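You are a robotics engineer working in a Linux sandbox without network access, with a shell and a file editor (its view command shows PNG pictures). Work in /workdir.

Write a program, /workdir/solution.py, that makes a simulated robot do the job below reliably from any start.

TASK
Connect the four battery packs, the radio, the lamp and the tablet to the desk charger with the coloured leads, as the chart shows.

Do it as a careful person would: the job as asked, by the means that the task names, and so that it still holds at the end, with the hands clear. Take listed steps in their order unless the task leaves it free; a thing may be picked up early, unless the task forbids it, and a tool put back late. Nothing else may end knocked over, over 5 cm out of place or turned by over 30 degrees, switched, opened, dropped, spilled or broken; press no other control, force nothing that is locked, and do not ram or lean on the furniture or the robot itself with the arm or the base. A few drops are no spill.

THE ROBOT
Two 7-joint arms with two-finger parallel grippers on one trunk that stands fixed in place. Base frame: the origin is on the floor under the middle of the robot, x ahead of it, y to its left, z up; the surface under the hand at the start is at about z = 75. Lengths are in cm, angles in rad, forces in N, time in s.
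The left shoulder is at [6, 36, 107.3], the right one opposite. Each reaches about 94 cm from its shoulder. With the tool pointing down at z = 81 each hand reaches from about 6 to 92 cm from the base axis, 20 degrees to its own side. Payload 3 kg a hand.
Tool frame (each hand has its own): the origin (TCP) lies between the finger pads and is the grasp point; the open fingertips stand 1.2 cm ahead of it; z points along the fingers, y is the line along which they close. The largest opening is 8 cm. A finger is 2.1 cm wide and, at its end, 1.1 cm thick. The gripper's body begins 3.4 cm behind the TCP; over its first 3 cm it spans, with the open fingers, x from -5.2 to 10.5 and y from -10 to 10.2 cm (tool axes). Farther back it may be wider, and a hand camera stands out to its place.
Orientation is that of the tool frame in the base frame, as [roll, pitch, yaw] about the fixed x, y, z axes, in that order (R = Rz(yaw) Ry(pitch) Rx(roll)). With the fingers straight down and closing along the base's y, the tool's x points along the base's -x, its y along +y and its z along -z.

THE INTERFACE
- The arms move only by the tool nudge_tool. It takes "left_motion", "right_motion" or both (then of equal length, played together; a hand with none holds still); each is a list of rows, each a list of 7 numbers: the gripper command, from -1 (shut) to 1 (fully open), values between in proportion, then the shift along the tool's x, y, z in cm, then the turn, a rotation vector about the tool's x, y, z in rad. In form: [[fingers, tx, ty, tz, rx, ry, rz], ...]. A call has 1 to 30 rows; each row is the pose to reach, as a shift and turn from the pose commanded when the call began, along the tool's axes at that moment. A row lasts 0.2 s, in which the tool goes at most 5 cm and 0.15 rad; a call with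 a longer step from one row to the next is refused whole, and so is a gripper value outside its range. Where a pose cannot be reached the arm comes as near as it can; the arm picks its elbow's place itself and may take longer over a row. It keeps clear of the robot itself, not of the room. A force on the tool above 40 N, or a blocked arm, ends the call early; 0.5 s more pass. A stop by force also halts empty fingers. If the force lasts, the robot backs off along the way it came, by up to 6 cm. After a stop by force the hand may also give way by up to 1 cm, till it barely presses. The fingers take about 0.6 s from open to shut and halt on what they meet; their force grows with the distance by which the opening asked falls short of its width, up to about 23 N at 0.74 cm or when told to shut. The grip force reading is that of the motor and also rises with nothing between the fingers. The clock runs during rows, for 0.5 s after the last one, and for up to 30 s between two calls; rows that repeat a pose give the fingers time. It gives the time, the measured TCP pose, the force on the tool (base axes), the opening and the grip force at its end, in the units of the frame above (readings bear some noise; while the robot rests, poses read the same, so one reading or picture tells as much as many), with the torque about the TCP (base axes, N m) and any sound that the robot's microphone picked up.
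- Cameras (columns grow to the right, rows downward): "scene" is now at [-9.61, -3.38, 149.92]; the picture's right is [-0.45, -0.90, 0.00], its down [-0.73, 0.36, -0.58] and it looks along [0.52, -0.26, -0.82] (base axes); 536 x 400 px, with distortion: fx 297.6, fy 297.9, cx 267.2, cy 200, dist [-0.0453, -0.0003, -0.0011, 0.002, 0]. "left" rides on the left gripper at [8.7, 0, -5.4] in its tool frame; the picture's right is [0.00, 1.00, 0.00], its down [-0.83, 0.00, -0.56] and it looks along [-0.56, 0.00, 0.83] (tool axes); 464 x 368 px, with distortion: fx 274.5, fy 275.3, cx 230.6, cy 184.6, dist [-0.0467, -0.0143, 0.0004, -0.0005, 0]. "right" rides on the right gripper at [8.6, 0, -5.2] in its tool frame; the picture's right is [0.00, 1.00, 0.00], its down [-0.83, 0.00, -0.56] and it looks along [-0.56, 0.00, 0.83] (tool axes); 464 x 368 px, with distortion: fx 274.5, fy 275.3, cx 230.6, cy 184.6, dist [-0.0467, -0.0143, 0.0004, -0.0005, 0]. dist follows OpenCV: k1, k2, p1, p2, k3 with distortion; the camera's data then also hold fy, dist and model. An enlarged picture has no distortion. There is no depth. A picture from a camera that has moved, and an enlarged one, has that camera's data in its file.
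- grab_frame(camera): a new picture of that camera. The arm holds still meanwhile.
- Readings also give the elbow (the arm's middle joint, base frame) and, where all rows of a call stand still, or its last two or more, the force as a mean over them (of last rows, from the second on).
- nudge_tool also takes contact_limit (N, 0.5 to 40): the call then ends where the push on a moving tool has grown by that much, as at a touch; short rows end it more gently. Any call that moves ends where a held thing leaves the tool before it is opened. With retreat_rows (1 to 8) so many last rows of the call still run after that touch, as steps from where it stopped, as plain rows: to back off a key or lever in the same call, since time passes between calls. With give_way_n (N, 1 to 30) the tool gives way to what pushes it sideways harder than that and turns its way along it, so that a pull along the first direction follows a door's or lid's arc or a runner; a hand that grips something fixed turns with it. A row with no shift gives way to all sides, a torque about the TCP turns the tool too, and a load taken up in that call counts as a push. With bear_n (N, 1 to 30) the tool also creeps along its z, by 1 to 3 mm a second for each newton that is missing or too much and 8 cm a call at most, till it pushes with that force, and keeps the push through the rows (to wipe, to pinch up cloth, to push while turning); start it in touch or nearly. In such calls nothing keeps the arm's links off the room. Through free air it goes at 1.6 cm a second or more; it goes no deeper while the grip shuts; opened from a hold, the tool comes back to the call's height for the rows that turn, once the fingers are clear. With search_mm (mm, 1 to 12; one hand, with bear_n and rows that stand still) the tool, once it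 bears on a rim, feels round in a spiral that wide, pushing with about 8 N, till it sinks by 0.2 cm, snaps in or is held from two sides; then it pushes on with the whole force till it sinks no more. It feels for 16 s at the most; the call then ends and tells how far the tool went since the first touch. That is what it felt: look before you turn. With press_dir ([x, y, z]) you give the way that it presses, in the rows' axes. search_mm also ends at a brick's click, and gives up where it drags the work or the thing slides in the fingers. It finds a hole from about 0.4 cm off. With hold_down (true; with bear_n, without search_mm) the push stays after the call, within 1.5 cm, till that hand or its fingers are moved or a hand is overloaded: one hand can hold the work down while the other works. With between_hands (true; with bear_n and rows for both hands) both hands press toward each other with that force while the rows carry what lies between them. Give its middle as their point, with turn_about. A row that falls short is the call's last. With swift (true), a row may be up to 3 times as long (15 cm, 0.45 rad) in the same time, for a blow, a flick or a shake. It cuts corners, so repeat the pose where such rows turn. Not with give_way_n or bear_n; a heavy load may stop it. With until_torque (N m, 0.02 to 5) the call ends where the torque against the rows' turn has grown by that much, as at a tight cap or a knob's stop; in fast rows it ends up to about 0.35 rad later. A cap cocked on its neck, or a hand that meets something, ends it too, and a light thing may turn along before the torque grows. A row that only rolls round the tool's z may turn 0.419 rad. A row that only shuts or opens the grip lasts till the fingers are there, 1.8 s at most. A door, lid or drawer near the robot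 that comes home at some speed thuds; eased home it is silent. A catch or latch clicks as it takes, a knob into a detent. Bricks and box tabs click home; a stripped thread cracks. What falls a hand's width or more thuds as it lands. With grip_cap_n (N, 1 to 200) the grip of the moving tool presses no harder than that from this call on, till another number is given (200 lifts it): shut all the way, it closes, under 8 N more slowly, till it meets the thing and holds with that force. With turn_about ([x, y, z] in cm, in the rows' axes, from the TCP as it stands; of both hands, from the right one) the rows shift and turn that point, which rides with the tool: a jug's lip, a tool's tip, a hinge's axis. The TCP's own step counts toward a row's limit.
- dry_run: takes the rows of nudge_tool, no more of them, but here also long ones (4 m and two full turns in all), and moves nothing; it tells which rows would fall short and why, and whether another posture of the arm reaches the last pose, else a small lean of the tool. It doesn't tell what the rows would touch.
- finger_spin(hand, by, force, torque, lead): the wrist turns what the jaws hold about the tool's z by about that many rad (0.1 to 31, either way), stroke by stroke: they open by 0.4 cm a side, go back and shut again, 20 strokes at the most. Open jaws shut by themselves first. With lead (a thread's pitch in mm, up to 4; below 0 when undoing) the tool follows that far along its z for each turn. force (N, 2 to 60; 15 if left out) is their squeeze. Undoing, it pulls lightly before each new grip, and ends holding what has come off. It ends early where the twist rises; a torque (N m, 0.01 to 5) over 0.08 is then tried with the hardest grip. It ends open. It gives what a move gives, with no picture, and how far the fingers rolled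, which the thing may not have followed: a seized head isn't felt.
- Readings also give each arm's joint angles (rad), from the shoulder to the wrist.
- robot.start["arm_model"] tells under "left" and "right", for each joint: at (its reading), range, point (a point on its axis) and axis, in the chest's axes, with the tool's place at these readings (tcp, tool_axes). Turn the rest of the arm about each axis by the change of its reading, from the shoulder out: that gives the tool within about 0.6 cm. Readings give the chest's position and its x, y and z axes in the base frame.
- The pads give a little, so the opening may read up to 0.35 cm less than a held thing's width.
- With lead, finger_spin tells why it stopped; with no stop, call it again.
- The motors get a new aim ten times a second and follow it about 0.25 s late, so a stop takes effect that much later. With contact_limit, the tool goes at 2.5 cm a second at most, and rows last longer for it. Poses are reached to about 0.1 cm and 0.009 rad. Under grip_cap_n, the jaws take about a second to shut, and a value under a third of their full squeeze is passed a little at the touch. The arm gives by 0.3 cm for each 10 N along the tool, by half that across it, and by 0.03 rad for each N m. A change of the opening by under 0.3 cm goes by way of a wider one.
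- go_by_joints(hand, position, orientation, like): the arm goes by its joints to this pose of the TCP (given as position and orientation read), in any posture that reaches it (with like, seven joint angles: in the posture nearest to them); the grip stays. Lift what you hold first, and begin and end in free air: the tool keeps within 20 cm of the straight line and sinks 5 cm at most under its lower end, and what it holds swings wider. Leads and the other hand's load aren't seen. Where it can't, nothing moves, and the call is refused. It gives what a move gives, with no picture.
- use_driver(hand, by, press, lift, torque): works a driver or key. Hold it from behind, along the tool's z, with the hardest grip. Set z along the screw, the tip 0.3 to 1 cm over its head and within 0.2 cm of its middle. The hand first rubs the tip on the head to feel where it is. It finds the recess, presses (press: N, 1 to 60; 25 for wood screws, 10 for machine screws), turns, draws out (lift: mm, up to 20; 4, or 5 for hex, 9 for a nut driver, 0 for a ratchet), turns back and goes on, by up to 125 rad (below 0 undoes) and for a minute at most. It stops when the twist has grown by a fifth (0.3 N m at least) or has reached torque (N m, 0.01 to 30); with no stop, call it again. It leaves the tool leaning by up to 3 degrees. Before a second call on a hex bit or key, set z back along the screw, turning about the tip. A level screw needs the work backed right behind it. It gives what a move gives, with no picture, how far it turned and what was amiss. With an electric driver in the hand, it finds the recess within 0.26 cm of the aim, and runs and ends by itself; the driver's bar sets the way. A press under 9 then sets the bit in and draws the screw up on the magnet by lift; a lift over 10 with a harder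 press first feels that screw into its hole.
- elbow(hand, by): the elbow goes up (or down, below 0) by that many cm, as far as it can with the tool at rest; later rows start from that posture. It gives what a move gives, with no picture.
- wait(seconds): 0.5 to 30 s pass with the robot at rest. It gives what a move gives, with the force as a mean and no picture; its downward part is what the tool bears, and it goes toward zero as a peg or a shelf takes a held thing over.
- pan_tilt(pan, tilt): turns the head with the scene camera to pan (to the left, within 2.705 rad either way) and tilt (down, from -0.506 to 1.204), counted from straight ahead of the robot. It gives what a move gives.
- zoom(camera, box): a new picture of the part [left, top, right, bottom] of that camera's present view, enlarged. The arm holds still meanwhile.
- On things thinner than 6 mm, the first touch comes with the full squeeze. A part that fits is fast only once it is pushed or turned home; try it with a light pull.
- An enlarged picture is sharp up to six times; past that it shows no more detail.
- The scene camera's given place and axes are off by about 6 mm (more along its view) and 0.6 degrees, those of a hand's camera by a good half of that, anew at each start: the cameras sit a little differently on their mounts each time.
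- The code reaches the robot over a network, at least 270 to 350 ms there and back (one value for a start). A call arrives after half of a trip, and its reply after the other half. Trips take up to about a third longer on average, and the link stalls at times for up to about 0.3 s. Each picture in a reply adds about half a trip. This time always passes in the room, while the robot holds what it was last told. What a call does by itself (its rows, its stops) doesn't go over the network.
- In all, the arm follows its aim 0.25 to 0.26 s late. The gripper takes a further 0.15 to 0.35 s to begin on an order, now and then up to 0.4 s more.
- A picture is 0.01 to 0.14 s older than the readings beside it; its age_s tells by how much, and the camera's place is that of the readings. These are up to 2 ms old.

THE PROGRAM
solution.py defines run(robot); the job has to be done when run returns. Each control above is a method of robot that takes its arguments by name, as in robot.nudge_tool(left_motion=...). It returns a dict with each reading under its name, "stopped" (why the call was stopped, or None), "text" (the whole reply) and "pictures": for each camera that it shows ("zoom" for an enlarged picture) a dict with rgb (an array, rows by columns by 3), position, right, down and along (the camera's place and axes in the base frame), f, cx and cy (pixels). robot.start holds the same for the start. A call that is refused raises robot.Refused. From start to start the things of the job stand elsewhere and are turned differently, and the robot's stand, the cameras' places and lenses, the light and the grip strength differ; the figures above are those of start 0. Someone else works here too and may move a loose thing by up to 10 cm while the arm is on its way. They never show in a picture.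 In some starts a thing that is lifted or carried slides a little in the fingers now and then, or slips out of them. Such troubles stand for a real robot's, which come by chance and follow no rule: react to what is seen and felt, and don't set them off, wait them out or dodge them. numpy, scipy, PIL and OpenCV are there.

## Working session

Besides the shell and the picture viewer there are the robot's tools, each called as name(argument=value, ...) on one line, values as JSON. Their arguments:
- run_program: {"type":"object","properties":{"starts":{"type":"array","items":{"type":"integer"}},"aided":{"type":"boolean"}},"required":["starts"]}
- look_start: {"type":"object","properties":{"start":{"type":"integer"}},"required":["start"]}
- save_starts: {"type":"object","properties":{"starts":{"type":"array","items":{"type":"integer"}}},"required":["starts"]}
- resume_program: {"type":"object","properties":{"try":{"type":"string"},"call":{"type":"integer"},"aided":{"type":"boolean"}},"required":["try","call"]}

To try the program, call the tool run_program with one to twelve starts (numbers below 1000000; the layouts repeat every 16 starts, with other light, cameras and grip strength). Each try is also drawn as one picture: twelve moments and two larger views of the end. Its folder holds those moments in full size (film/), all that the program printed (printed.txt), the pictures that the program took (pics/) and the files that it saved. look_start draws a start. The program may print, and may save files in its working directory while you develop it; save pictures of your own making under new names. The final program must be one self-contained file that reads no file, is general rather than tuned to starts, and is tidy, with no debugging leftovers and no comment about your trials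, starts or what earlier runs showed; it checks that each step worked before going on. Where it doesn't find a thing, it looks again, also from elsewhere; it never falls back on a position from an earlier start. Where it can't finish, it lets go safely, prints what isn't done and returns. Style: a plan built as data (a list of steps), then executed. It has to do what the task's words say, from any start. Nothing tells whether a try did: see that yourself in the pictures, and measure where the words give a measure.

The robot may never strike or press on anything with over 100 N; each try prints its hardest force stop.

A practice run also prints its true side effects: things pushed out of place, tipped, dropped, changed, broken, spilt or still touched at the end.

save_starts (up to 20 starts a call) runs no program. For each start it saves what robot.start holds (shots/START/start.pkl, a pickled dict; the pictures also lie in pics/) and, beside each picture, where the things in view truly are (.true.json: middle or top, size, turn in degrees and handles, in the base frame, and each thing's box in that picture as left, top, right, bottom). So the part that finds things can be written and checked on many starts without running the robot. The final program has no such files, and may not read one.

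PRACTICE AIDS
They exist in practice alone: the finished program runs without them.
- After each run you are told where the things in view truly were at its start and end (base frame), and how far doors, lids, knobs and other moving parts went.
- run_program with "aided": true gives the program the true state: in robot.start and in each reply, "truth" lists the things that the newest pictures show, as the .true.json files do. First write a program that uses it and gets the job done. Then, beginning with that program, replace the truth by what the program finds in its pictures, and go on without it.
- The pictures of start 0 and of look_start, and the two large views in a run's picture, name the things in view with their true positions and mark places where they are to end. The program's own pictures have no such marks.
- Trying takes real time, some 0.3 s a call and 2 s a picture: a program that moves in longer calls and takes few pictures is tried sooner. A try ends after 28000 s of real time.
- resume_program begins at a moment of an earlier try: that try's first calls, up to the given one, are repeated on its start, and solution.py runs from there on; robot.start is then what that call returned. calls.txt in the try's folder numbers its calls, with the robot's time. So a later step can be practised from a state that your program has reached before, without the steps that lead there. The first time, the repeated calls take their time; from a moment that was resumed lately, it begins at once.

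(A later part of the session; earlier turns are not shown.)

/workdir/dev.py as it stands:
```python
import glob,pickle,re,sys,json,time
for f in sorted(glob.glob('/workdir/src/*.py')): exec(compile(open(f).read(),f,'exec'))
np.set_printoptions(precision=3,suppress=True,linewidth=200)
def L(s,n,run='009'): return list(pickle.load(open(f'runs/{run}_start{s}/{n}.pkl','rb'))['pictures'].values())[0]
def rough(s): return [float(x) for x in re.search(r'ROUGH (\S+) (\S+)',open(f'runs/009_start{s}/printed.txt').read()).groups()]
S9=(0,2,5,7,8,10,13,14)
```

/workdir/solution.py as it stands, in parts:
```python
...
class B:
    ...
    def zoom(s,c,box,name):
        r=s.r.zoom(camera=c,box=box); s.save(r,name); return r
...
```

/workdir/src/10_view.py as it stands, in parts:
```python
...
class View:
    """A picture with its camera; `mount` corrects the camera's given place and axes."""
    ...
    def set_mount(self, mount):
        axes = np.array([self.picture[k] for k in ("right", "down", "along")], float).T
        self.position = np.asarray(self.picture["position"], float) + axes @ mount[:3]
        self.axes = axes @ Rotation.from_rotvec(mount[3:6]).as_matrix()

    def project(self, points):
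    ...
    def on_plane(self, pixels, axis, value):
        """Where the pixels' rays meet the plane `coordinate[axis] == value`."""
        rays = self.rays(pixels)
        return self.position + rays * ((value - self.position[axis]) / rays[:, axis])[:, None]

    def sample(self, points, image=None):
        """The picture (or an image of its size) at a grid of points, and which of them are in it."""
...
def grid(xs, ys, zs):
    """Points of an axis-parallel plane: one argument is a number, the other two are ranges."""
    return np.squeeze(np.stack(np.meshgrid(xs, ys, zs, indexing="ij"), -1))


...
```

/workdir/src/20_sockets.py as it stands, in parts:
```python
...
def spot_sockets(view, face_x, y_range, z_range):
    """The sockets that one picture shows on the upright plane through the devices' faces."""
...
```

View /workdir/view/a.png

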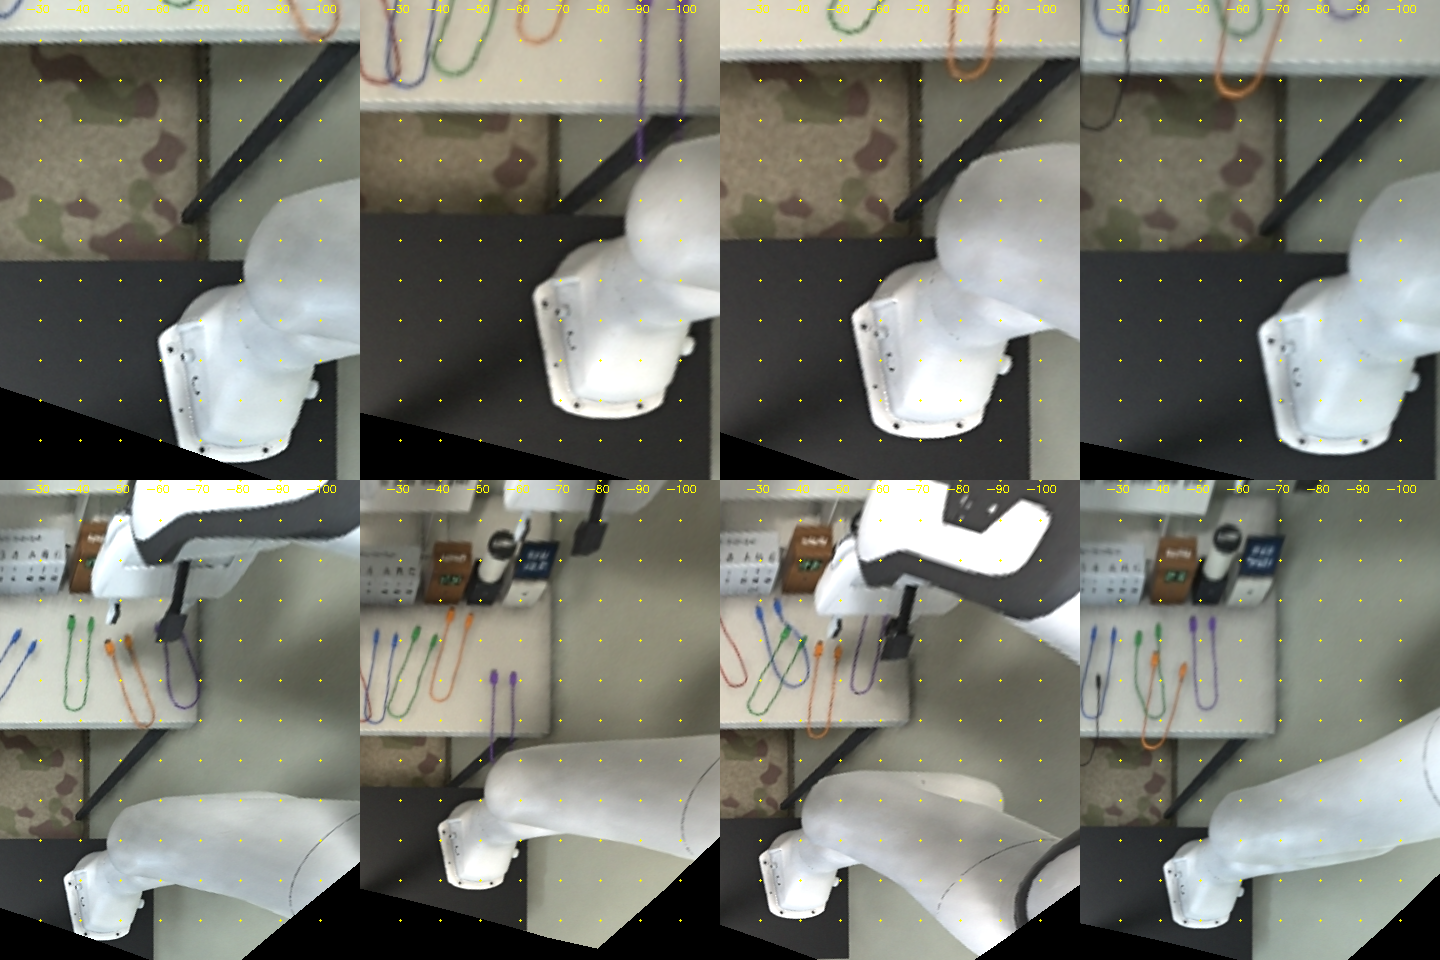

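```bash
cd /workdir && cat > t3.py <<'E'
from dev import *
ims=[]
for s in S9:
    X,Y=rough(s)
    v=View(L(s,'chart'))
    G=np.transpose(grid(X+11,np.arange(Y-4,Y-52,-.1),np.arange(114,82,-.1)),(1,0,2))
    im,ok=v.sample(G); im=np.clip(im*1.5*ok[...,None],0,255).astype(np.uint8)[...,::-1].copy()
    ims.append(im)
cv2.imwrite('view/a.png',np.vstack([np.hstack(ims[:4]),np.hstack(ims[4:])]))
E
python t3.py
```

```text
(no output)
```

View /workdir/view/a.png

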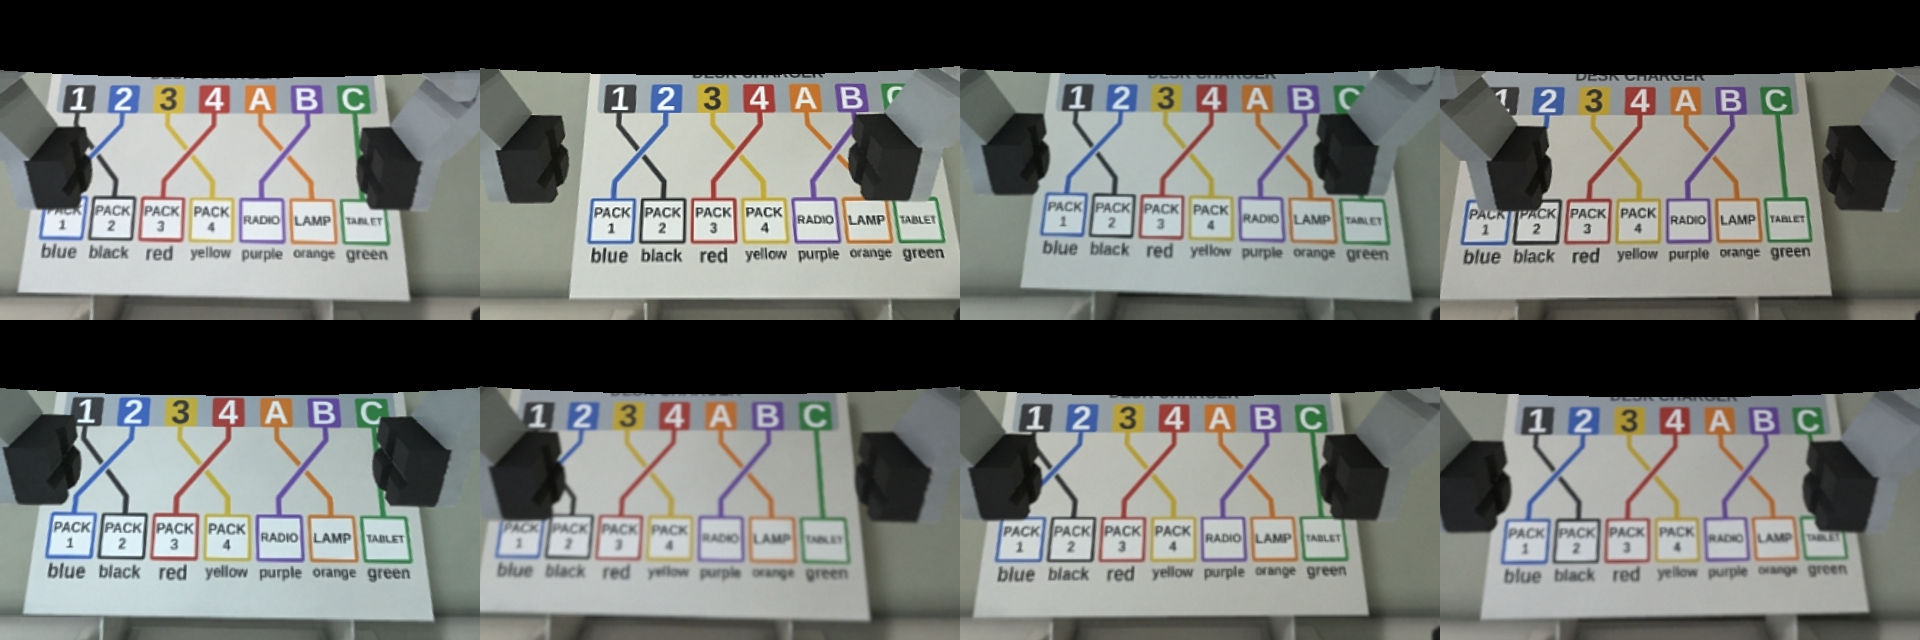

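```bash
cd /workdir && cat > t3.py <<'E'
from dev import *
ims=[]
for s in S9:
    X,Y=rough(s); H=np.zeros((220,720))
    Lh=[]
    for n in ('top0','top1','top2'):
        v=View(L(s,n))
        G=grid(np.arange(X-20,X-1,.05),np.arange(Y-64,Y+8,.05),75.5)
        im,ok=v.sample(G); px=im[ok]; wb=np.median(px,0); px=px/wb
        a=px[:,0]-(px[:,1]+px[:,2])/2; b=(px[:,1]-px[:,2])*.866
        hue=np.degrees(np.arctan2(b,a))%360; sat=np.hypot(a,b)/(px.max(1)+.03)
        H[:120]+=np.histogram2d(1.2-sat,(hue+30)%360,[120,720],[[0,1.2],[0,360]])[0]
        H[120:]+=np.histogram2d(1.5-px.max(1),sat,[100,720],[[0,1.5],[0,1]])[0]
    im=cv2.applyColorMap(np.clip(np.log1p(H)*50,0,255).astype(np.uint8),cv2.COLORMAP_VIRIDIS)
    for h in range(0,360,30): cv2.putText(im,str(h),((h+30)*2%720,10),0,.35,(255,255,255),1)
    cv2.putText(im,f'{s} {wb}',(400,30),0,.4,(255,255,255),1)
    ims.append(im)
cv2.imwrite('view/a.png',np.hstack([np.vstack(ims[:4]),np.vstack(ims[4:])]))
E
python t3.py
```

```text
(no output)
```

View /workdir/view/a.png

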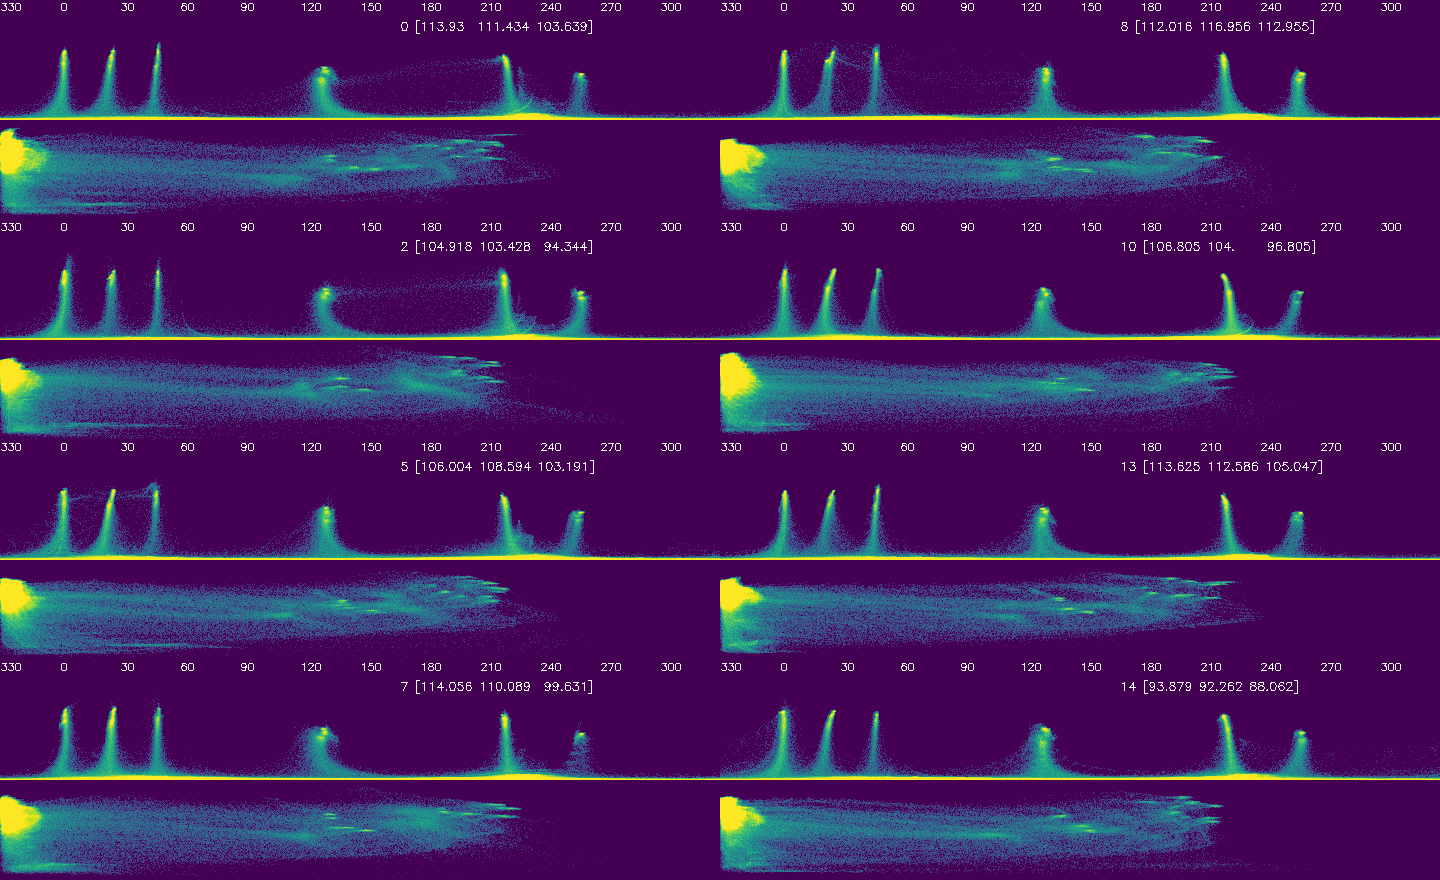

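```bash
cd /workdir && cat runs/009_start0/pics/018_zoom.json | tr -d ' \n'; echo; cat runs/009_start0/pics/015_right.json | tr -d ' \n'; echo; python - <<'E'
import pickle,glob
f=sorted(glob.glob('runs/00[678]*/*.pkl'))
r=pickle.load(open('shots/0/start.pkl','rb')); print(r.keys()); print(r['text'][:1500]); print(r['pictures']['right'].keys())
print(r['arm_model']['right'])
E
grep -h -o "heard[^']*" runs/*/printed.txt | sort | uniq -c; grep -h -o "\['[^]]*\]$" runs/*/printed.txt | cut -c1-260 | sed 's/[0-9.]\+/N/g' | sort | uniq -c | sort -rn | head -20
```

```text
{"position":[42.31,-53.66,94.25],"right":[0.0003,1.0,-0.0027],"down":[0.8299,0.0013,0.5578],"along":[0.5578,-0.0024,-0.8299],"f":308.0,"cx":230.9,"cy":149.3,"age_s":0.048}
{"position":[44.59,-50.57,103.15],"right":[0.0028,1.0,0.0024],"down":[0.9698,-0.0034,0.2439],"along":[0.244,0.0016,-0.9698],"f":274.5,"cx":230.6,"cy":184.6,"fy":275.3,"dist":[-0.0467,-0.0143,0.0004,-0.0005,0],"model":"radial","age_s":0.052}
dict_keys(['stopped', 'text', 'time_s', 'left_position', 'left_orientation', 'left_contact_force', 'left_ft_torque', 'left_grip_width', 'left_grasp_force', 'left_joint angles', 'left_elbow', 'right_position', 'right_orientation', 'right_contact_force', 'right_ft_torque', 'right_grip_width', 'right_grasp_force', 'right_joint angles', 'right_elbow', 'chest position', 'chest axes', 'head pan, tilt', 'pictures', 'arm_model'])
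time_s: 0.0
left_position: [48.5, -0.94, 105.92]
left_orientation: [3.141, 0.0, -3.141]
left_contact_force: [-1.2, -0.2, -0.5]
left_ft_torque: [0.04, -0.01, -0.02]
left_grip_width: 8.01
left_grasp_force: 0.1
left_joint angles: [0.59, 0.058, 0.127, 2.028, -0.009, 1.056, 0.723]
left_elbow: [14.04, 29.52, 138.21]
right_position: [42.29, -45.67, 106.07]
right_orientation: [-3.142, 0.0, 3.142]
right_contact_force: [-0.2, 0.4, -0.1]
right_ft_torque: [0.04, 0.0, 0.03]
right_grip_width: 7.99
right_grasp_force: 0.0
right_joint angles: [-0.279, -0.524, 0.017, 2.616, 0.01, 1.049, -0.269]
right_elbow: [-2.27, -33.86, 138.76]
chest position: [-0.0, 0.0, 107.28]
chest axes: [[1.0, 0.0004, 0.0], [-0.0004, 1.0, 0.0], [0.0, 0.0, 1.0]]
head pan, tilt: [-0.461, 0.955]
dict_keys(['position', 'right', 'down', 'along', 'f', 'cx', 'cy', 'fy', 'dist', 'model', 'age_s', 'rgb'])
{'at': [-0.27873, -0.5236, 0.01658, 2.61677, 0.0096, 1.04807, -0.26965], 'range': [[-2.86234, 2.86234], [-1.72788, 1.72788], [-2.86234, 2.86234], [0.10472, 3.03687], [-2.86234, 2.86234], [-0.57596, 3.12414], [-3.64774, 2.07694]], 'point': [[6.0, -36.0, 0.0], [6.0, -36.0, 0.0], [-9.19, -31.65, 27.37], [-2.28, -33.49, 31.49], [33.79, -43.35, 19.47], [33.79, -43.35, 19.47], [42.27, -45.69, 8.78]], 'axis': [[0.0, 0.0, 1.0], [0.2752, 0.9614, 0.0], [-0.4806, 0.1376, 0.8661], [0.2613, 0.9652, -0.0083], [0.8353, -0.2304, -0.4991], [0.2659, 0.964, 0.0], [0.0001, 0.0, -1.0]], 'slides': [False, False, False, False, False, False, False], 'tcp': [42.27, -45.69, -1.22], 'tool_axes': [[-1.0, -0.0005, -0.0001], [-0.0005, 1.0, 0.0], [0.0001, 0.0, -1.0]]}
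      5 heard: pop
      7 heard: snap
      5 ['heard: pop']
      2 ['right hand out of reach, approached as far as the arm can: row N (row N: the arm is stretched; short by N cm and N rad)']
      2 ['heard: snap']
      1 ['stops so far: N, the hardest at N N']
```

```bash
cd /workdir && cat > src/05_arm.py <<'E'
# ---------------------------------------------------------------- arm

CAMERA_IN_TOOL = np.array([8.65, 0.0, -5.3])
CAMERA_AXES_IN_TOOL = np.array([[0, 1, 0], [-0.827, 0, -0.5625], [-0.5625, 0, 0.827]]).T
FORWARD, UP = np.array([1.0, 0, 0]), np.array([0, 0, 1.0])


def attitude(yaw=0.0, pitch=0.0, roll=0.0):
    """Fingers down, leaning forward by `pitch` and to the left by `roll`, the camera facing `yaw`."""
    return Rotation.from_euler("ZXY", [yaw, roll, -pitch]).as_matrix() @ np.diag([-1.0, 1, -1])


def heading(yaw):
    return np.array([np.cos(yaw), np.sin(yaw), 0.0])


def angle_between(first, second):
    return Rotation.from_matrix(first.T @ second).magnitude()


class Hand:
    """One arm, moved by poses in the base frame."""

    def __init__(self, robot, side):
        self.robot, self.side = robot, side
        self.mount = np.zeros(6)
        self.take(robot.start)
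        self.aim = self.position, self.rotation
        self.opening = 8.0
        self.sounds = []

    def take(self, reply):
        self.reply = reply
        self.position = np.array(reply[self.side + "_position"], float)
        self.rotation = Rotation.from_euler("xyz", reply[self.side + "_orientation"]).as_matrix()
        self.width = reply[self.side + "_grip_width"]
        self.force = np.array(reply[self.side + "_contact_force"], float)

    def play(self, poses, **options):
        """One call through the given poses; true if it ran to its end."""
        start, axes = self.aim
        rows = [[self.opening / 4 - 1, *map(float, axes.T @ (position - start)),
                 *map(float, Rotation.from_matrix(axes.T @ rotation).as_rotvec())] for position, rotation in poses]
        self.take(self.robot.nudge_tool(**{self.side + "_motion": rows}, **options))
        self.sounds += re.findall(r"heard: (.*)", self.reply["text"])
        self.aim = poses[-1]
        log_move(self, options)  #DBG
        astray = np.linalg.norm(self.position - self.aim[0]) > 0.6 or angle_between(self.rotation, self.aim[1]) > 0.05
        if self.reply["stopped"] or astray or "search_mm" in options:
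            self.aim = self.position, self.rotation
        return not (self.reply["stopped"] or astray)

    def move(self, *waypoints, opening=None, step=4.0, rest=1, **options):
        """Straight lines through waypoints, each a position or a (position, rotation) pair."""
        if opening is not None:
            self.opening = opening
        poses = [self.aim]
        for waypoint in waypoints:
            start, axes = poses[-1]
            end, rotation = waypoint if isinstance(waypoint, tuple) else (waypoint, axes)
            shift, turn = np.asarray(end, float) - start, Rotation.from_matrix(axes.T @ rotation).as_rotvec()
            count = int(max(1, np.ceil(np.linalg.norm(shift) / step), np.ceil(np.linalg.norm(turn) / 0.12)))
            poses += [(start + shift * k, axes @ Rotation.from_rotvec(turn * k).as_matrix())
                      for k in np.arange(1, count + 1) / count]
        poses = poses[1:] + poses[-1:] * rest
        self.sounds = []
        for first in range(0, len(poses), 30):
            arrived = self.play(poses[first:first + 30], **options)
            if self.reply["stopped"]:
                break
        return arrived

    def shift(self, by, **options):
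        return self.move(self.aim[0] + np.asarray(by, float), **options)

    def picture(self, target=None, span=None):
        """A picture from the hand's camera: all of it, or enlarged to `span` cm around a target."""
        if target is None:
            return View(self.robot.grab_frame(camera=self.side)["pictures"][self.side], self.mount)
        lens = self.robot.start["pictures"][self.side]
        size = np.array(lens["rgb"].shape[1::-1], float)
        seen = ((target - self.position) @ self.rotation - CAMERA_IN_TOOL) @ CAMERA_AXES_IN_TOOL
        half = size / 2 * np.clip(span * lens["f"] / seen[2] / size[0], 1 / 6, 1)
        middle = np.clip(seen[:2] / seen[2] * lens["f"] + (lens["cx"], lens["cy"]), half, size - half)
        box = [int(edge) for edge in (*(middle - half), *(middle + half))]
        return View(self.robot.zoom(camera=self.side, box=box)["pictures"]["zoom"], self.mount)


def pose_to_see(target, distance, rotation, above=0.0):
    """The hand's pose from which its camera has the target `above` rad over the picture's middle."""
    sight = CAMERA_AXES_IN_TOOL @ np.array([0, -np.sin(above), np.cos(above)])
    return np.asarray(target, float) - rotation @ (CAMERA_IN_TOOL + distance * sight), rotation
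E
cat > src/00_head.py <<'E'
import re

import cv2
import numpy as np
from scipy import ndimage
from scipy.optimize import least_squares
from scipy.spatial.transform import Rotation
import pickle, time, traceback, sys  #DBG
np.set_printoptions(precision=2, suppress=True, linewidth=200)  #DBG
T0 = time.time()  #DBG
def log(*a):  #DBG
    with open("log.txt", "a") as f: print(*a, file=f)  #DBG
def log_move(h, options):  #DBG
    r = h.reply; s = h.side  #DBG
    who = [f.name for f in traceback.extract_stack()[-5:-2] if f.name not in ("move", "shift", "play")][-1]  #DBG
    extra = [l[:200] for l in r["text"].split("\n") if not l.startswith(("left_", "right_", "chest", "head ", "head_", "time_s", "stopped in", "stops so")) and "allow a turn" not in l]  #DBG
    e = Rotation.from_matrix(h.rotation @ np.diag([-1., 1, -1])).as_euler("ZXY") * [1, 1, -1]  #DBG
    log(f"    {r['time_s']:.0f}s {who}", h.position, e, "err", h.position - h.aim[0], "F", h.force.round(1).tolist(), "w", h.width, "q", np.round(r[s + "_joint angles"], 1).tolist(), (r["stopped"] or "")[:60], extra or "")  #DBG
E
cat > src/15_colours.py <<'E'
# ---------------------------------------------------------------- colours

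# hue, how far it may be off (degrees), full saturation
HUES = {"red": (0, 11, 0.7), "orange": (22, 11, 0.7), "yellow": (45, 12, 0.7),
        "green": (127, 40, 0.48), "blue": (217, 18, 0.65), "purple": (254, 18, 0.45)}
COLOURS = (*HUES, "black")


def colour_masks(rgb, white):
    """For each lead colour, how much of each pixel (0 to 1) has it; `white` is the light background's colour."""
    red, green, blue = np.moveaxis(rgb / np.asarray(white, np.float32), -1, 0)
    warm, fresh = red - (green + blue) / 2, (green - blue) * 0.866
    value = np.maximum(np.maximum(red, green), blue)
    hue, chroma = np.degrees(np.arctan2(fresh, warm)), np.hypot(warm, fresh)
    saturation = chroma / (value + 0.05)
    masks = {}
    for colour, (middle, reach, full) in HUES.items():
        off = np.abs((hue - middle + 180) % 360 - 180)
        masks[colour] = (np.clip((saturation / full - 0.2) / 0.6, 0, 1) * np.clip((reach - off) / 4 + 0.5, 0, 1)
                         * np.clip((chroma - 0.05) / 0.05, 0, 1))
    masks["black"] = np.clip((0.52 - value) / 0.24, 0, 1) * np.clip((0.13 - chroma) / 0.05, 0, 1)
    return masks
E
cat > src/25_survey.py <<'E'
def group_sightings(sightings):
    """Sightings of one socket each, from left to right; all sockets lie at one height."""
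    heights, scores = np.array([[s["point"][2], s["score"]] for s in sightings]).T
    row = max(heights, key=lambda z: scores[np.abs(heights - z) < 0.35].sum())
    groups = []
    for sighting in sorted(sightings, key=lambda s: -s["score"]):
        if abs(sighting["point"][2] - row) < 0.7:
            group = next((g for g in groups if abs(g[0]["point"][1] - sighting["point"][1]) < 1.3), None)
            if group is None:
                groups.append([sighting])
            elif group[0]["kind"] == sighting["kind"]:
                group.append(sighting)
    return sorted((g for g in groups if len(g) > 1 and g[0]["score"] > 0.28), key=lambda g: -g[0]["point"][1])


def calibrate(groups, mount):
    """The camera's mount and the sockets' places that explain all sightings best."""
    by_view = {}
    for number, group in enumerate(groups):
        for sighting in group:
            by_view.setdefault(sighting["view"], []).append((number, sighting["pixel"]))

    def misfit(unknowns):
        places = unknowns[6:].reshape(-1, 3)
        parts = [unknowns[:3] / 0.8, unknowns[3:6] / 0.012, (places[:, 0] - places[:, 0].mean()) / 0.1]
        for view, seen in by_view.items():
            view.set_mount(unknowns[:6])
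            points, pixels = places[[n for n, _ in seen]], np.array([p for _, p in seen])
            distance = np.linalg.norm(points - view.position, axis=1)[:, None]
            parts.append(((view.project(points) - pixels) / view.focal * distance).ravel() / 0.02)
        return np.concatenate(parts)

    unknowns = np.r_[mount, np.ravel([np.mean([s["point"] for s in g], 0) for g in groups])]
    scale = np.r_[[0.1] * 3, [0.005] * 3, [0.1] * 3 * len(groups)]
    for loss in ("soft_l1", "cauchy"):
        fit = least_squares(misfit, unknowns, loss=loss, x_scale=scale)
        unknowns = fit.x
    log("calibrate", (unknowns[:6] * [1, 1, 1, 1000, 1000, 1000]), "sd", np.sqrt(np.diag(np.linalg.inv(fit.jac.T @ fit.jac)))[[0, 1, 2, 6, 7, 8]], "res", np.percentile(np.abs(misfit(unknowns)[6 + len(groups):]), [50, 90, 100]) * 0.02)  #DBG
    misfit(unknowns)
    return unknowns[:6], unknowns[6:].reshape(-1, 3)


def name_sockets(groups, places):
    """Names by kind, order and the colour of the face around them; None unless all are there."""
    found = {name: [] for name in ("pack", "port", "usb", "radio", "lamp", "tablet")}
    faces = [np.median([s["face"] for s in group], 0) for group in groups]
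    for group, place, face in zip(groups, places, faces):
        if group[0]["kind"] == "round":
            owner = "pack" if face[2] > 1.5 * face[0] else "port"
        elif group[0]["kind"] == "flat":
            owner = "usb"
        elif face[0] > 1.6 * face[2]:
            owner = "radio"
        else:
            owner = "lamp" if face.mean() < 0.5 * np.max(np.mean(faces, 1)) else "tablet"
        found[owner].append(place)
    log("sockets", {k: len(v) for k, v in found.items()}, [len(g) for g in groups], [round(float(g[0]["score"]), 2) for g in groups])  #DBG
    if [len(owned) for owned in found.values()] != [4, 4, 3, 1, 1, 1]:
        return None
    names = DEVICES[:4] + PORTS + DEVICES[4:]
    return dict(zip(names, (place for owned in found.values() for place in owned)))


def find_packs(view, table):
    """The middle of the blue battery packs' front edge, roughly; None if they aren't in the picture."""
    red, green, blue = np.moveaxis(view.rgb, -1, 0)
    mask = ((blue > 1.5 * red) & (blue > 1.3 * green) & (blue > 35)).astype(np.uint8)
    mask = cv2.morphologyEx(mask, cv2.MORPH_OPEN, np.ones((3, 3)))
    mask = cv2.morphologyEx(mask, cv2.MORPH_CLOSE, np.ones((9, 9)))
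    count, labels, stats, _ = cv2.connectedComponentsWithStats(mask)
    for label in 1 + np.argsort(-stats[1:, cv2.CC_STAT_AREA])[:3]:
        rows, cols = np.nonzero(labels == label)
        points = view.on_plane(np.c_[cols, rows], 2, table + 0.5)
        front = np.percentile(points[:, 0], 3)
        right, left = np.percentile(points[points[:, 0] < front + 2.5, 1], [3, 97])
        if 10 < left - right < 16 and rows.min() > 3:
            return np.array([front - 0.3, (left + right) / 2, table])
    return None


# ---------------------------------------------------------------- chart

def chart_row(masks, colours_at):
    """The seven colours of a row from left to right; black takes the place that the others leave."""
    order = sorted(colours_at, key=lambda colour: colours_at[colour][0])
    spots = np.array([colours_at[colour] for colour in order])
    gaps = np.diff(spots[:, 0])
    pitch = np.median(gaps)
    if np.ptp(spots[:, 1]) > 0.8 * pitch or gaps.min() < 0.7 * pitch or gaps.max() > 2.4 * pitch:
        return None
    places = {n + 1: spots[n:n + 2].mean(0) for n in np.nonzero(gaps > 1.5 * pitch)[0]}
    places = places or {0: spots[0] - (pitch, 0), len(order): spots[-1] + (pitch, 0)}
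    darkness = ndimage.uniform_filter(masks["black"], int(pitch))
    dark = {n: ndimage.map_coordinates(darkness, place[:, None], order=0)[0] for n, place in places.items()}
    slot = max(dark, key=dark.get)
    return order[:slot] + ["black"] + order[slot:] if dark[slot] > 0.02 else None


def read_chart(view, middle):
    """{colour: (port, device)} from the chart, whose upper row is the ports and lower row the devices."""
    step = 0.1
    sheet, seen = view.sample(grid(middle[0], middle[1] + np.arange(24, -24, -step), middle[2] + np.arange(14, -12, -step)))
    light = sheet[seen].mean(-1)
    masks = colour_masks(sheet * seen[..., None] + 255.0 * ~seen[..., None],
                         np.median(sheet[seen][light >= np.percentile(light, 70)], 0))
    upper, lower = {}, {}
    for colour in HUES:
        mask = masks[colour] > 0.35
        labels, count = ndimage.label(ndimage.binary_dilation(mask, iterations=12))
        if count == 0:
            return None
        across, down = np.nonzero(mask & (labels == 1 + np.argmax(ndimage.sum(mask, labels, range(1, count + 1)))))
        top, bottom = np.percentile(down, [0.5, 99.5])
        if (bottom - top) * step < 9:
            return None
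        for row, chosen in ((upper, down < top + 2.3 / step), (lower, down > bottom - 3.2 / step)):
            row[colour] = np.array([np.percentile(at[chosen], [4, 96]).mean() for at in (across, down)])
    upper, lower = chart_row(masks, upper), chart_row(masks, lower)
    if upper is None or lower is None or set(upper[:4]) != set(lower[:4]):
        return None
    return {colour: (PORTS[upper.index(colour)], DEVICES[lower.index(colour)]) for colour in COLOURS}
E
cat > src/02_const.py <<'E'
PORTS = ("port 1", "port 2", "port 3", "port 4", "port A", "port B", "port C")
DEVICES = ("pack 1", "pack 2", "pack 3", "pack 4", "radio", "lamp", "tablet")
TABLE = 75.0
E
cat > build.py <<'E'
import sys,glob,re
"""build.py [final] [extra files]: concatenate src/*.py into solution.py"""
final='final' in sys.argv
files=sorted(glob.glob('src/*.py'))+[a for a in sys.argv[1:] if a.endswith('.py')]
txt='\n\n\n'.join(open(f).read().strip('\n') for f in files)+'\n'
if final:
    txt='\n'.join(l for l in txt.split('\n') if not l.rstrip().endswith('#DBG'))
    txt=re.sub(r'\n{4,}','\n\n\n',txt)
open('solution.py','w').write(txt); compile(txt,'solution.py','exec'); print(txt.count('\n'),'lines')
E
mkdir -p exp && cat > exp/e1.py <<'E'
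STATIONS = ((0, 0, -0.1, 0.0), (-2, 0.5, 0.4, 0.25), (-10, -0.6, 0.1, -0.2), (-20, 0, 0.45, 0), (-23, 0.7, 0.1, 0.2),
            (-30, -0.7, 0.1, -0.25), (-38, 0.3, 0.3, -0.2), (-50, -0.1, 0.4, -0.15), (-52, -0.6, 0.1, 0), (-56, -0.3, 0.2, -0.25))
def run(robot):
    left, hand = Hand(robot, "left"), Hand(robot, "right")
    left.move(([38, left.position[1], 110], attitude()), [30, 48, 108])
    hand.move(([42, -15, 112], attitude()))
    P = find_packs(hand.picture(), TABLE); log(P); X, Y = P[:2]
    hand.move(([X - 12, Y - 28, 117], attitude(0, 0.4)))
    v = hand.picture(); pickle.dump(v.picture, open("chart.pkl", "wb"))
    log(read_chart(v, np.array([X + 12, Y - 28, 97])))
    views = []
    hand.move(([X - 12, Y, 98], attitude()))
    for y, yaw, pitch, roll in STATIONS:
        T = np.array([X, Y + y, 78.6])
        hand.move(pose_to_see(T, 18, attitude(yaw, pitch, roll), 0.08))
        views.append(hand.picture(T, 22))
    pickle.dump([v.picture for v in views], open("views.pkl", "wb"))
    zr = (76.5, 80.6)
    for it in range(2):
        G = group_sightings([s for v in views for s in spot_sockets(v, X, (Y - 66, Y + 10), zr)])
        hand.mount, P = calibrate(G, hand.mount); X = np.median(P[:, 0]); z = np.median(P[:, 2]); zr = (z - 1, z + 1)
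        S = name_sockets(G, P)
    log(P.T)
    pickle.dump((hand.mount, S), open("cal.pkl", "wb"))
    ty = S["tablet"][1]; ly = S["lamp"][1]
    hand.move(([X - 8, ty + 5, 84], attitude(0, 0.2)), opening=1.2)
    hand.shift([0, -9, 0], step=0.3, contact_limit=3); log("WALL", hand.position[1] - ty)
    hand.move([X - 6, ty + 0.0, 84]) if hand.position[1] < ty - 0.3 else hand.move([X - 6, hand.position[1] + 0.5, 84])
    hand.shift([1.5, 0, -4.4], step=1)
    hand.shift([4, 0, 0], step=0.3, contact_limit=3); log("TABLET", hand.position[0] - X)
    for pitch in (0.35, 0.45, 0.55):
        hand.shift([-3, 0, 0])
        hand.move(([X - 5, ly, 79.7], attitude(0, pitch)), step=2)
        hand.shift([4.5, 0, 0], step=0.3, contact_limit=3); log("LAMP", pitch, hand.position[0] - X)
    hand.shift([-3, 0, 4])
    for pitch in (0.2, 0.55, 0.65):
        hand.move(([X - 3, S["port 1"][1] + 4, 82], attitude(0, pitch)))
        hand.shift([0, 0, -4], step=2)
        hand.shift([0, 0, -2.5], step=0.2, contact_limit=2); log("TABLE", pitch, hand.position[2])
        hand.shift([0, 0, 4])
    hand.move(([X - 12, Y - 28, 105], attitude()))
E
python build.py exp/e1.py
```

```text
412 lines
```

run_program(starts=[0,3,6,13])

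```text
start 0: the program ran to its end; ended at 124 s after 54 calls; force stops 0; side effects: none; picture: runs/010_start0/film.png
truly, at the start (base frame, cm): yellow charging lead middle [34.5, 1.0, 75.2]; yellow barrel plug middle [46.7, 2.2, 75.5], turned -95.0 degrees; yellow barrel plug middle [46.3, -2.6, 75.5], turned -95.0 degrees; black charging lead middle [41.4, -8.7, 75.2]; black barrel plug middle [52.7, -3.7, 75.5], turned -77.0 degrees; black barrel plug middle [53.8, -8.4, 75.5], turned -77.0 degrees; red charging lead middle [37.9, -17.7, 75.2]; red barrel plug middle [49.4, -13.0, 75.5], turned -79.0 degrees; red barrel plug middle [50.1, -17.8, 75.5], turned -80.0 degrees; blue charging lead middle [32.5, -24.7, 75.3]; blue barrel plug middle [44.0, -26.0, 75.5], turned -111.0 degrees; blue barrel plug middle [44.0, -30.7, 75.5], turned -111.0 degrees; green charging lead middle [41.9, -33.6, 75.2]; green flat plug middle [54.1, -35.8, 75.4], turned -111.0 degrees; green small plug middle [52.2, -40.2, 75.4], turned -112.0 degrees; orange charging lead middle [33.3, -44.0, 75.2]
truly, at the end (base frame, cm): yellow charging lead middle [34.5, 1.0, 75.2]; yellow barrel plug middle [46.7, 2.2, 75.5], turned -95.0 degrees; yellow barrel plug middle [46.3, -2.6, 75.5], turned -95.0 degrees; black charging lead middle [41.4, -8.7, 75.2]; black barrel plug middle [52.7, -3.7, 75.5], turned -77.0 degrees; black barrel plug middle [53.8, -8.4, 75.5], turned -77.0 degrees; red charging lead middle [37.9, -17.7, 75.2]; red barrel plug middle [49.4, -13.0, 75.5], turned -79.0 degrees; red barrel plug middle [50.1, -17.8, 75.5], turned -80.0 degrees; blue charging lead middle [32.5, -24.7, 75.3]; blue barrel plug middle [44.0, -26.0, 75.5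], turned -111.0 degrees; blue barrel plug middle [44.0, -30.7, 75.5], turned -111.0 degrees; green charging lead middle [41.9, -33.6, 75.2]; green flat plug middle [54.1, -35.8, 75.4], turned -111.0 degrees; green small plug middle [52.2, -40.2, 75.4], turned -112.0 degrees; orange charging lead middle [33.3, -44.0, 75.2]

start 3: the program ran to its end; ended at 129 s after 54 calls; force stops 0; side effects: none; picture: runs/010_start3/film.png
truly, at the start (base frame, cm): yellow charging lead middle [44.7, 19.8, 75.4]; yellow barrel plug middle [56.9, 20.3, 75.5], turned -96.0 degrees; yellow barrel plug middle [56.4, 15.7, 75.5], turned -105.0 degrees; black charging lead middle [44.4, 14.1, 75.2]; black barrel plug middle [55.2, 8.5, 75.5], turned -122.0 degrees; black barrel plug middle [52.4, 4.6, 75.5], turned -126.0 degrees; red charging lead middle [40.2, 0.7, 75.2]; red barrel plug middle [52.5, -0.3, 75.5], turned -106.0 degrees; red barrel plug middle [51.2, -4.9, 75.5], turned -106.0 degrees; blue charging lead middle [45.3, -9.3, 75.2]; blue barrel plug middle [57.6, -10.0, 75.5], turned -105.0 degrees; blue barrel plug middle [56.4, -14.7, 75.5], turned -105.0 degrees; green charging lead middle [36.0, -24.9, 75.3]; green flat plug middle [46.5, -19.0, 75.4], turned -68.0 degrees; green small plug middle [48.2, -23.4, 75.4], turned -72.0 degrees; orange charging lead middle [37.5, -30.3, 75.2]
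truly, at the end (base frame, cm): yellow charging lead middle [44.7, 19.8, 75.4]; yellow barrel plug middle [56.9, 20.3, 75.5], turned -96.0 degrees; yellow barrel plug middle [56.4, 15.7, 75.5], turned -105.0 degrees; black charging lead middle [44.4, 14.1, 75.2]; black barrel plug middle [55.2, 8.5, 75.5], turned -122.0 degrees; black barrel plug middle [52.4, 4.6, 75.5], turned -126.0 degrees; red charging lead middle [40.2, 0.7, 75.2]; red barrel plug middle [52.5, -0.3, 75.5], turned -106.0 degrees; red barrel plug middle [51.2, -4.9, 75.5], turned -106.0 degrees; blue charging lead middle [45.3, -9.3, 75.2]; blue barrel plug middle [57.6, -10.0, 75.5], turned -105.0 degrees; blue barrel plug middle [56.4, -14.7, 75.5], turned -105.0 degrees; green charging lead middle [36.0, -24.9, 75.3]; green flat plug middle [46.5, -19.0, 75.4], turned -68.0 degrees; green small plug middle [48.2, -23.4, 75.4], turned -72.0 degrees; orange charging lead middle [37.5, -30.3, 75.2]

start 6: the program ran to its end; ended at 127 s after 54 calls; force stops 0; side effects: none; picture: runs/010_start6/film.png
truly, at the start (base frame, cm): yellow charging lead middle [36.6, 10.0, 75.2]; yellow barrel plug middle [48.9, 8.7, 75.5], turned -108.0 degrees; yellow barrel plug middle [47.4, 4.1, 75.5], turned -108.0 degrees; black charging lead middle [46.7, -5.4, 75.2]; black barrel plug middle [58.8, -2.9, 75.5], turned -90.0 degrees; black barrel plug middle [58.9, -7.7, 75.5], turned -90.0 degrees; red charging lead middle [42.4, -13.7, 75.2]; red barrel plug middle [54.6, -13.0, 75.5], turned -98.0 degrees; red barrel plug middle [54.0, -17.7, 75.5], turned -98.0 degrees; blue charging lead middle [44.2, -31.3, 75.3]; blue barrel plug middle [55.6, -27.1, 75.5], turned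 -81.0 degrees; blue barrel plug middle [56.4, -31.9, 75.5], turned -81.0 degrees; green charging lead middle [35.3, -27.2, 75.2]; green flat plug middle [47.3, -24.3, 75.4], turned -87.0 degrees; green small plug middle [47.4, -29.1, 75.4], turned -87.0 degrees; orange charging lead middle [43.8, -42.3, 75.2]
truly, at the end (base frame, cm): yellow charging lead middle [36.6, 10.0, 75.2]; yellow barrel plug middle [48.9, 8.7, 75.5], turned -108.0 degrees; yellow barrel plug middle [47.4, 4.1, 75.5], turned -108.0 degrees; black charging lead middle [46.7, -5.4, 75.2]; black barrel plug middle [58.8, -2.9, 75.5], turned -90.0 degrees; black barrel plug middle [58.9, -7.9, 75.5], turned -90.0 degrees; red charging lead middle [42.4, -13.7, 75.2]; red barrel plug middle [54.6, -13.0, 75.5], turned -98.0 degrees; red barrel plug middle [54.0, -17.7, 75.5], turned -98.0 degrees; blue charging lead middle [44.2, -31.3, 75.3]; blue barrel plug middle [55.6, -27.1, 75.5], turned -81.0 degrees; blue barrel plug middle [56.4, -31.9, 75.5], turned -81.0 degrees; green charging lead middle [35.3, -27.2, 75.2]; green flat plug middle [47.3, -24.3, 75.4], turned -87.0 degrees; green small plug middle [47.4, -29.1, 75.4], turned -87.0 degrees; orange charging lead middle [43.8, -42.3, 75.2]

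start 13: the program ran to its end; ended at 127 s after 54 calls; force stops 0; side effects: none; picture: runs/010_start13/film.png
truly, at the start (base frame, cm): yellow charging lead middle [54.9, 9.8, 75.2]; yellow barrel plug middle [67.1, 12.1, 75.5], turned -91.0 degrees; yellow barrel plug middle [67.0, 7.3, 75.5], turned -91.0 degrees; black charging lead middle [54.1, 3.4, 75.2]; black barrel plug middle [66.4, 3.8, 75.5], turned -99.0 degrees; black barrel plug middle [65.6, -0.9, 75.5], turned -99.0 degrees; red charging lead middle [55.4, -4.7, 76.5]; red barrel plug middle [67.4, -2.7, 75.5], turned -103.0 degrees; red barrel plug middle [67.1, -7.5, 75.5], turned -46.0 degrees; blue charging lead middle [54.4, -9.7, 75.3]; blue barrel plug middle [65.9, -14.3, 75.5], turned -125.0 degrees; blue barrel plug middle [63.1, -18.2, 75.5], turned -123.0 degrees; green charging lead middle [56.8, -29.5, 75.2]; green flat plug middle [69.0, -28.0, 75.4], turned -94.0 degrees; green small plug middle [68.6, -32.8, 75.4], turned -94.0 degrees; orange charging lead middle [52.5, -44.0, 75.2]
truly, at the end (base frame, cm): yellow charging lead middle [54.9, 9.8, 75.2]; yellow barrel plug middle [67.1, 12.1, 75.5], turned -91.0 degrees; yellow barrel plug middle [67.0, 7.3, 75.5], turned -91.0 degrees; black charging lead middle [54.1, 3.4, 75.2]; black barrel plug middle [66.4, 3.8, 75.5], turned -99.0 degrees; black barrel plug middle [65.6, -0.9, 75.5], turned -99.0 degrees; red charging lead middle [55.4, -4.7, 76.5]; red barrel plug middle [67.4, -2.7, 75.5], turned -103.0 degrees; red barrel plug middle [67.1, -7.5, 75.5], turned -46.0 degrees; blue charging lead middle [54.4, -9.7, 75.3]; blue barrel plug middle [65.9, -14.3, 75.5], turned -125.0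 degrees; blue barrel plug middle [63.1, -18.2, 75.5], turned -123.0 degrees; green charging lead middle [56.8, -29.5, 75.2]; green flat plug middle [69.0, -28.0, 75.4], turned -94.0 degrees; green small plug middle [68.6, -32.8, 75.4], turned -94.0 degrees; orange charging lead middle [52.5, -44.0, 75.2]
```

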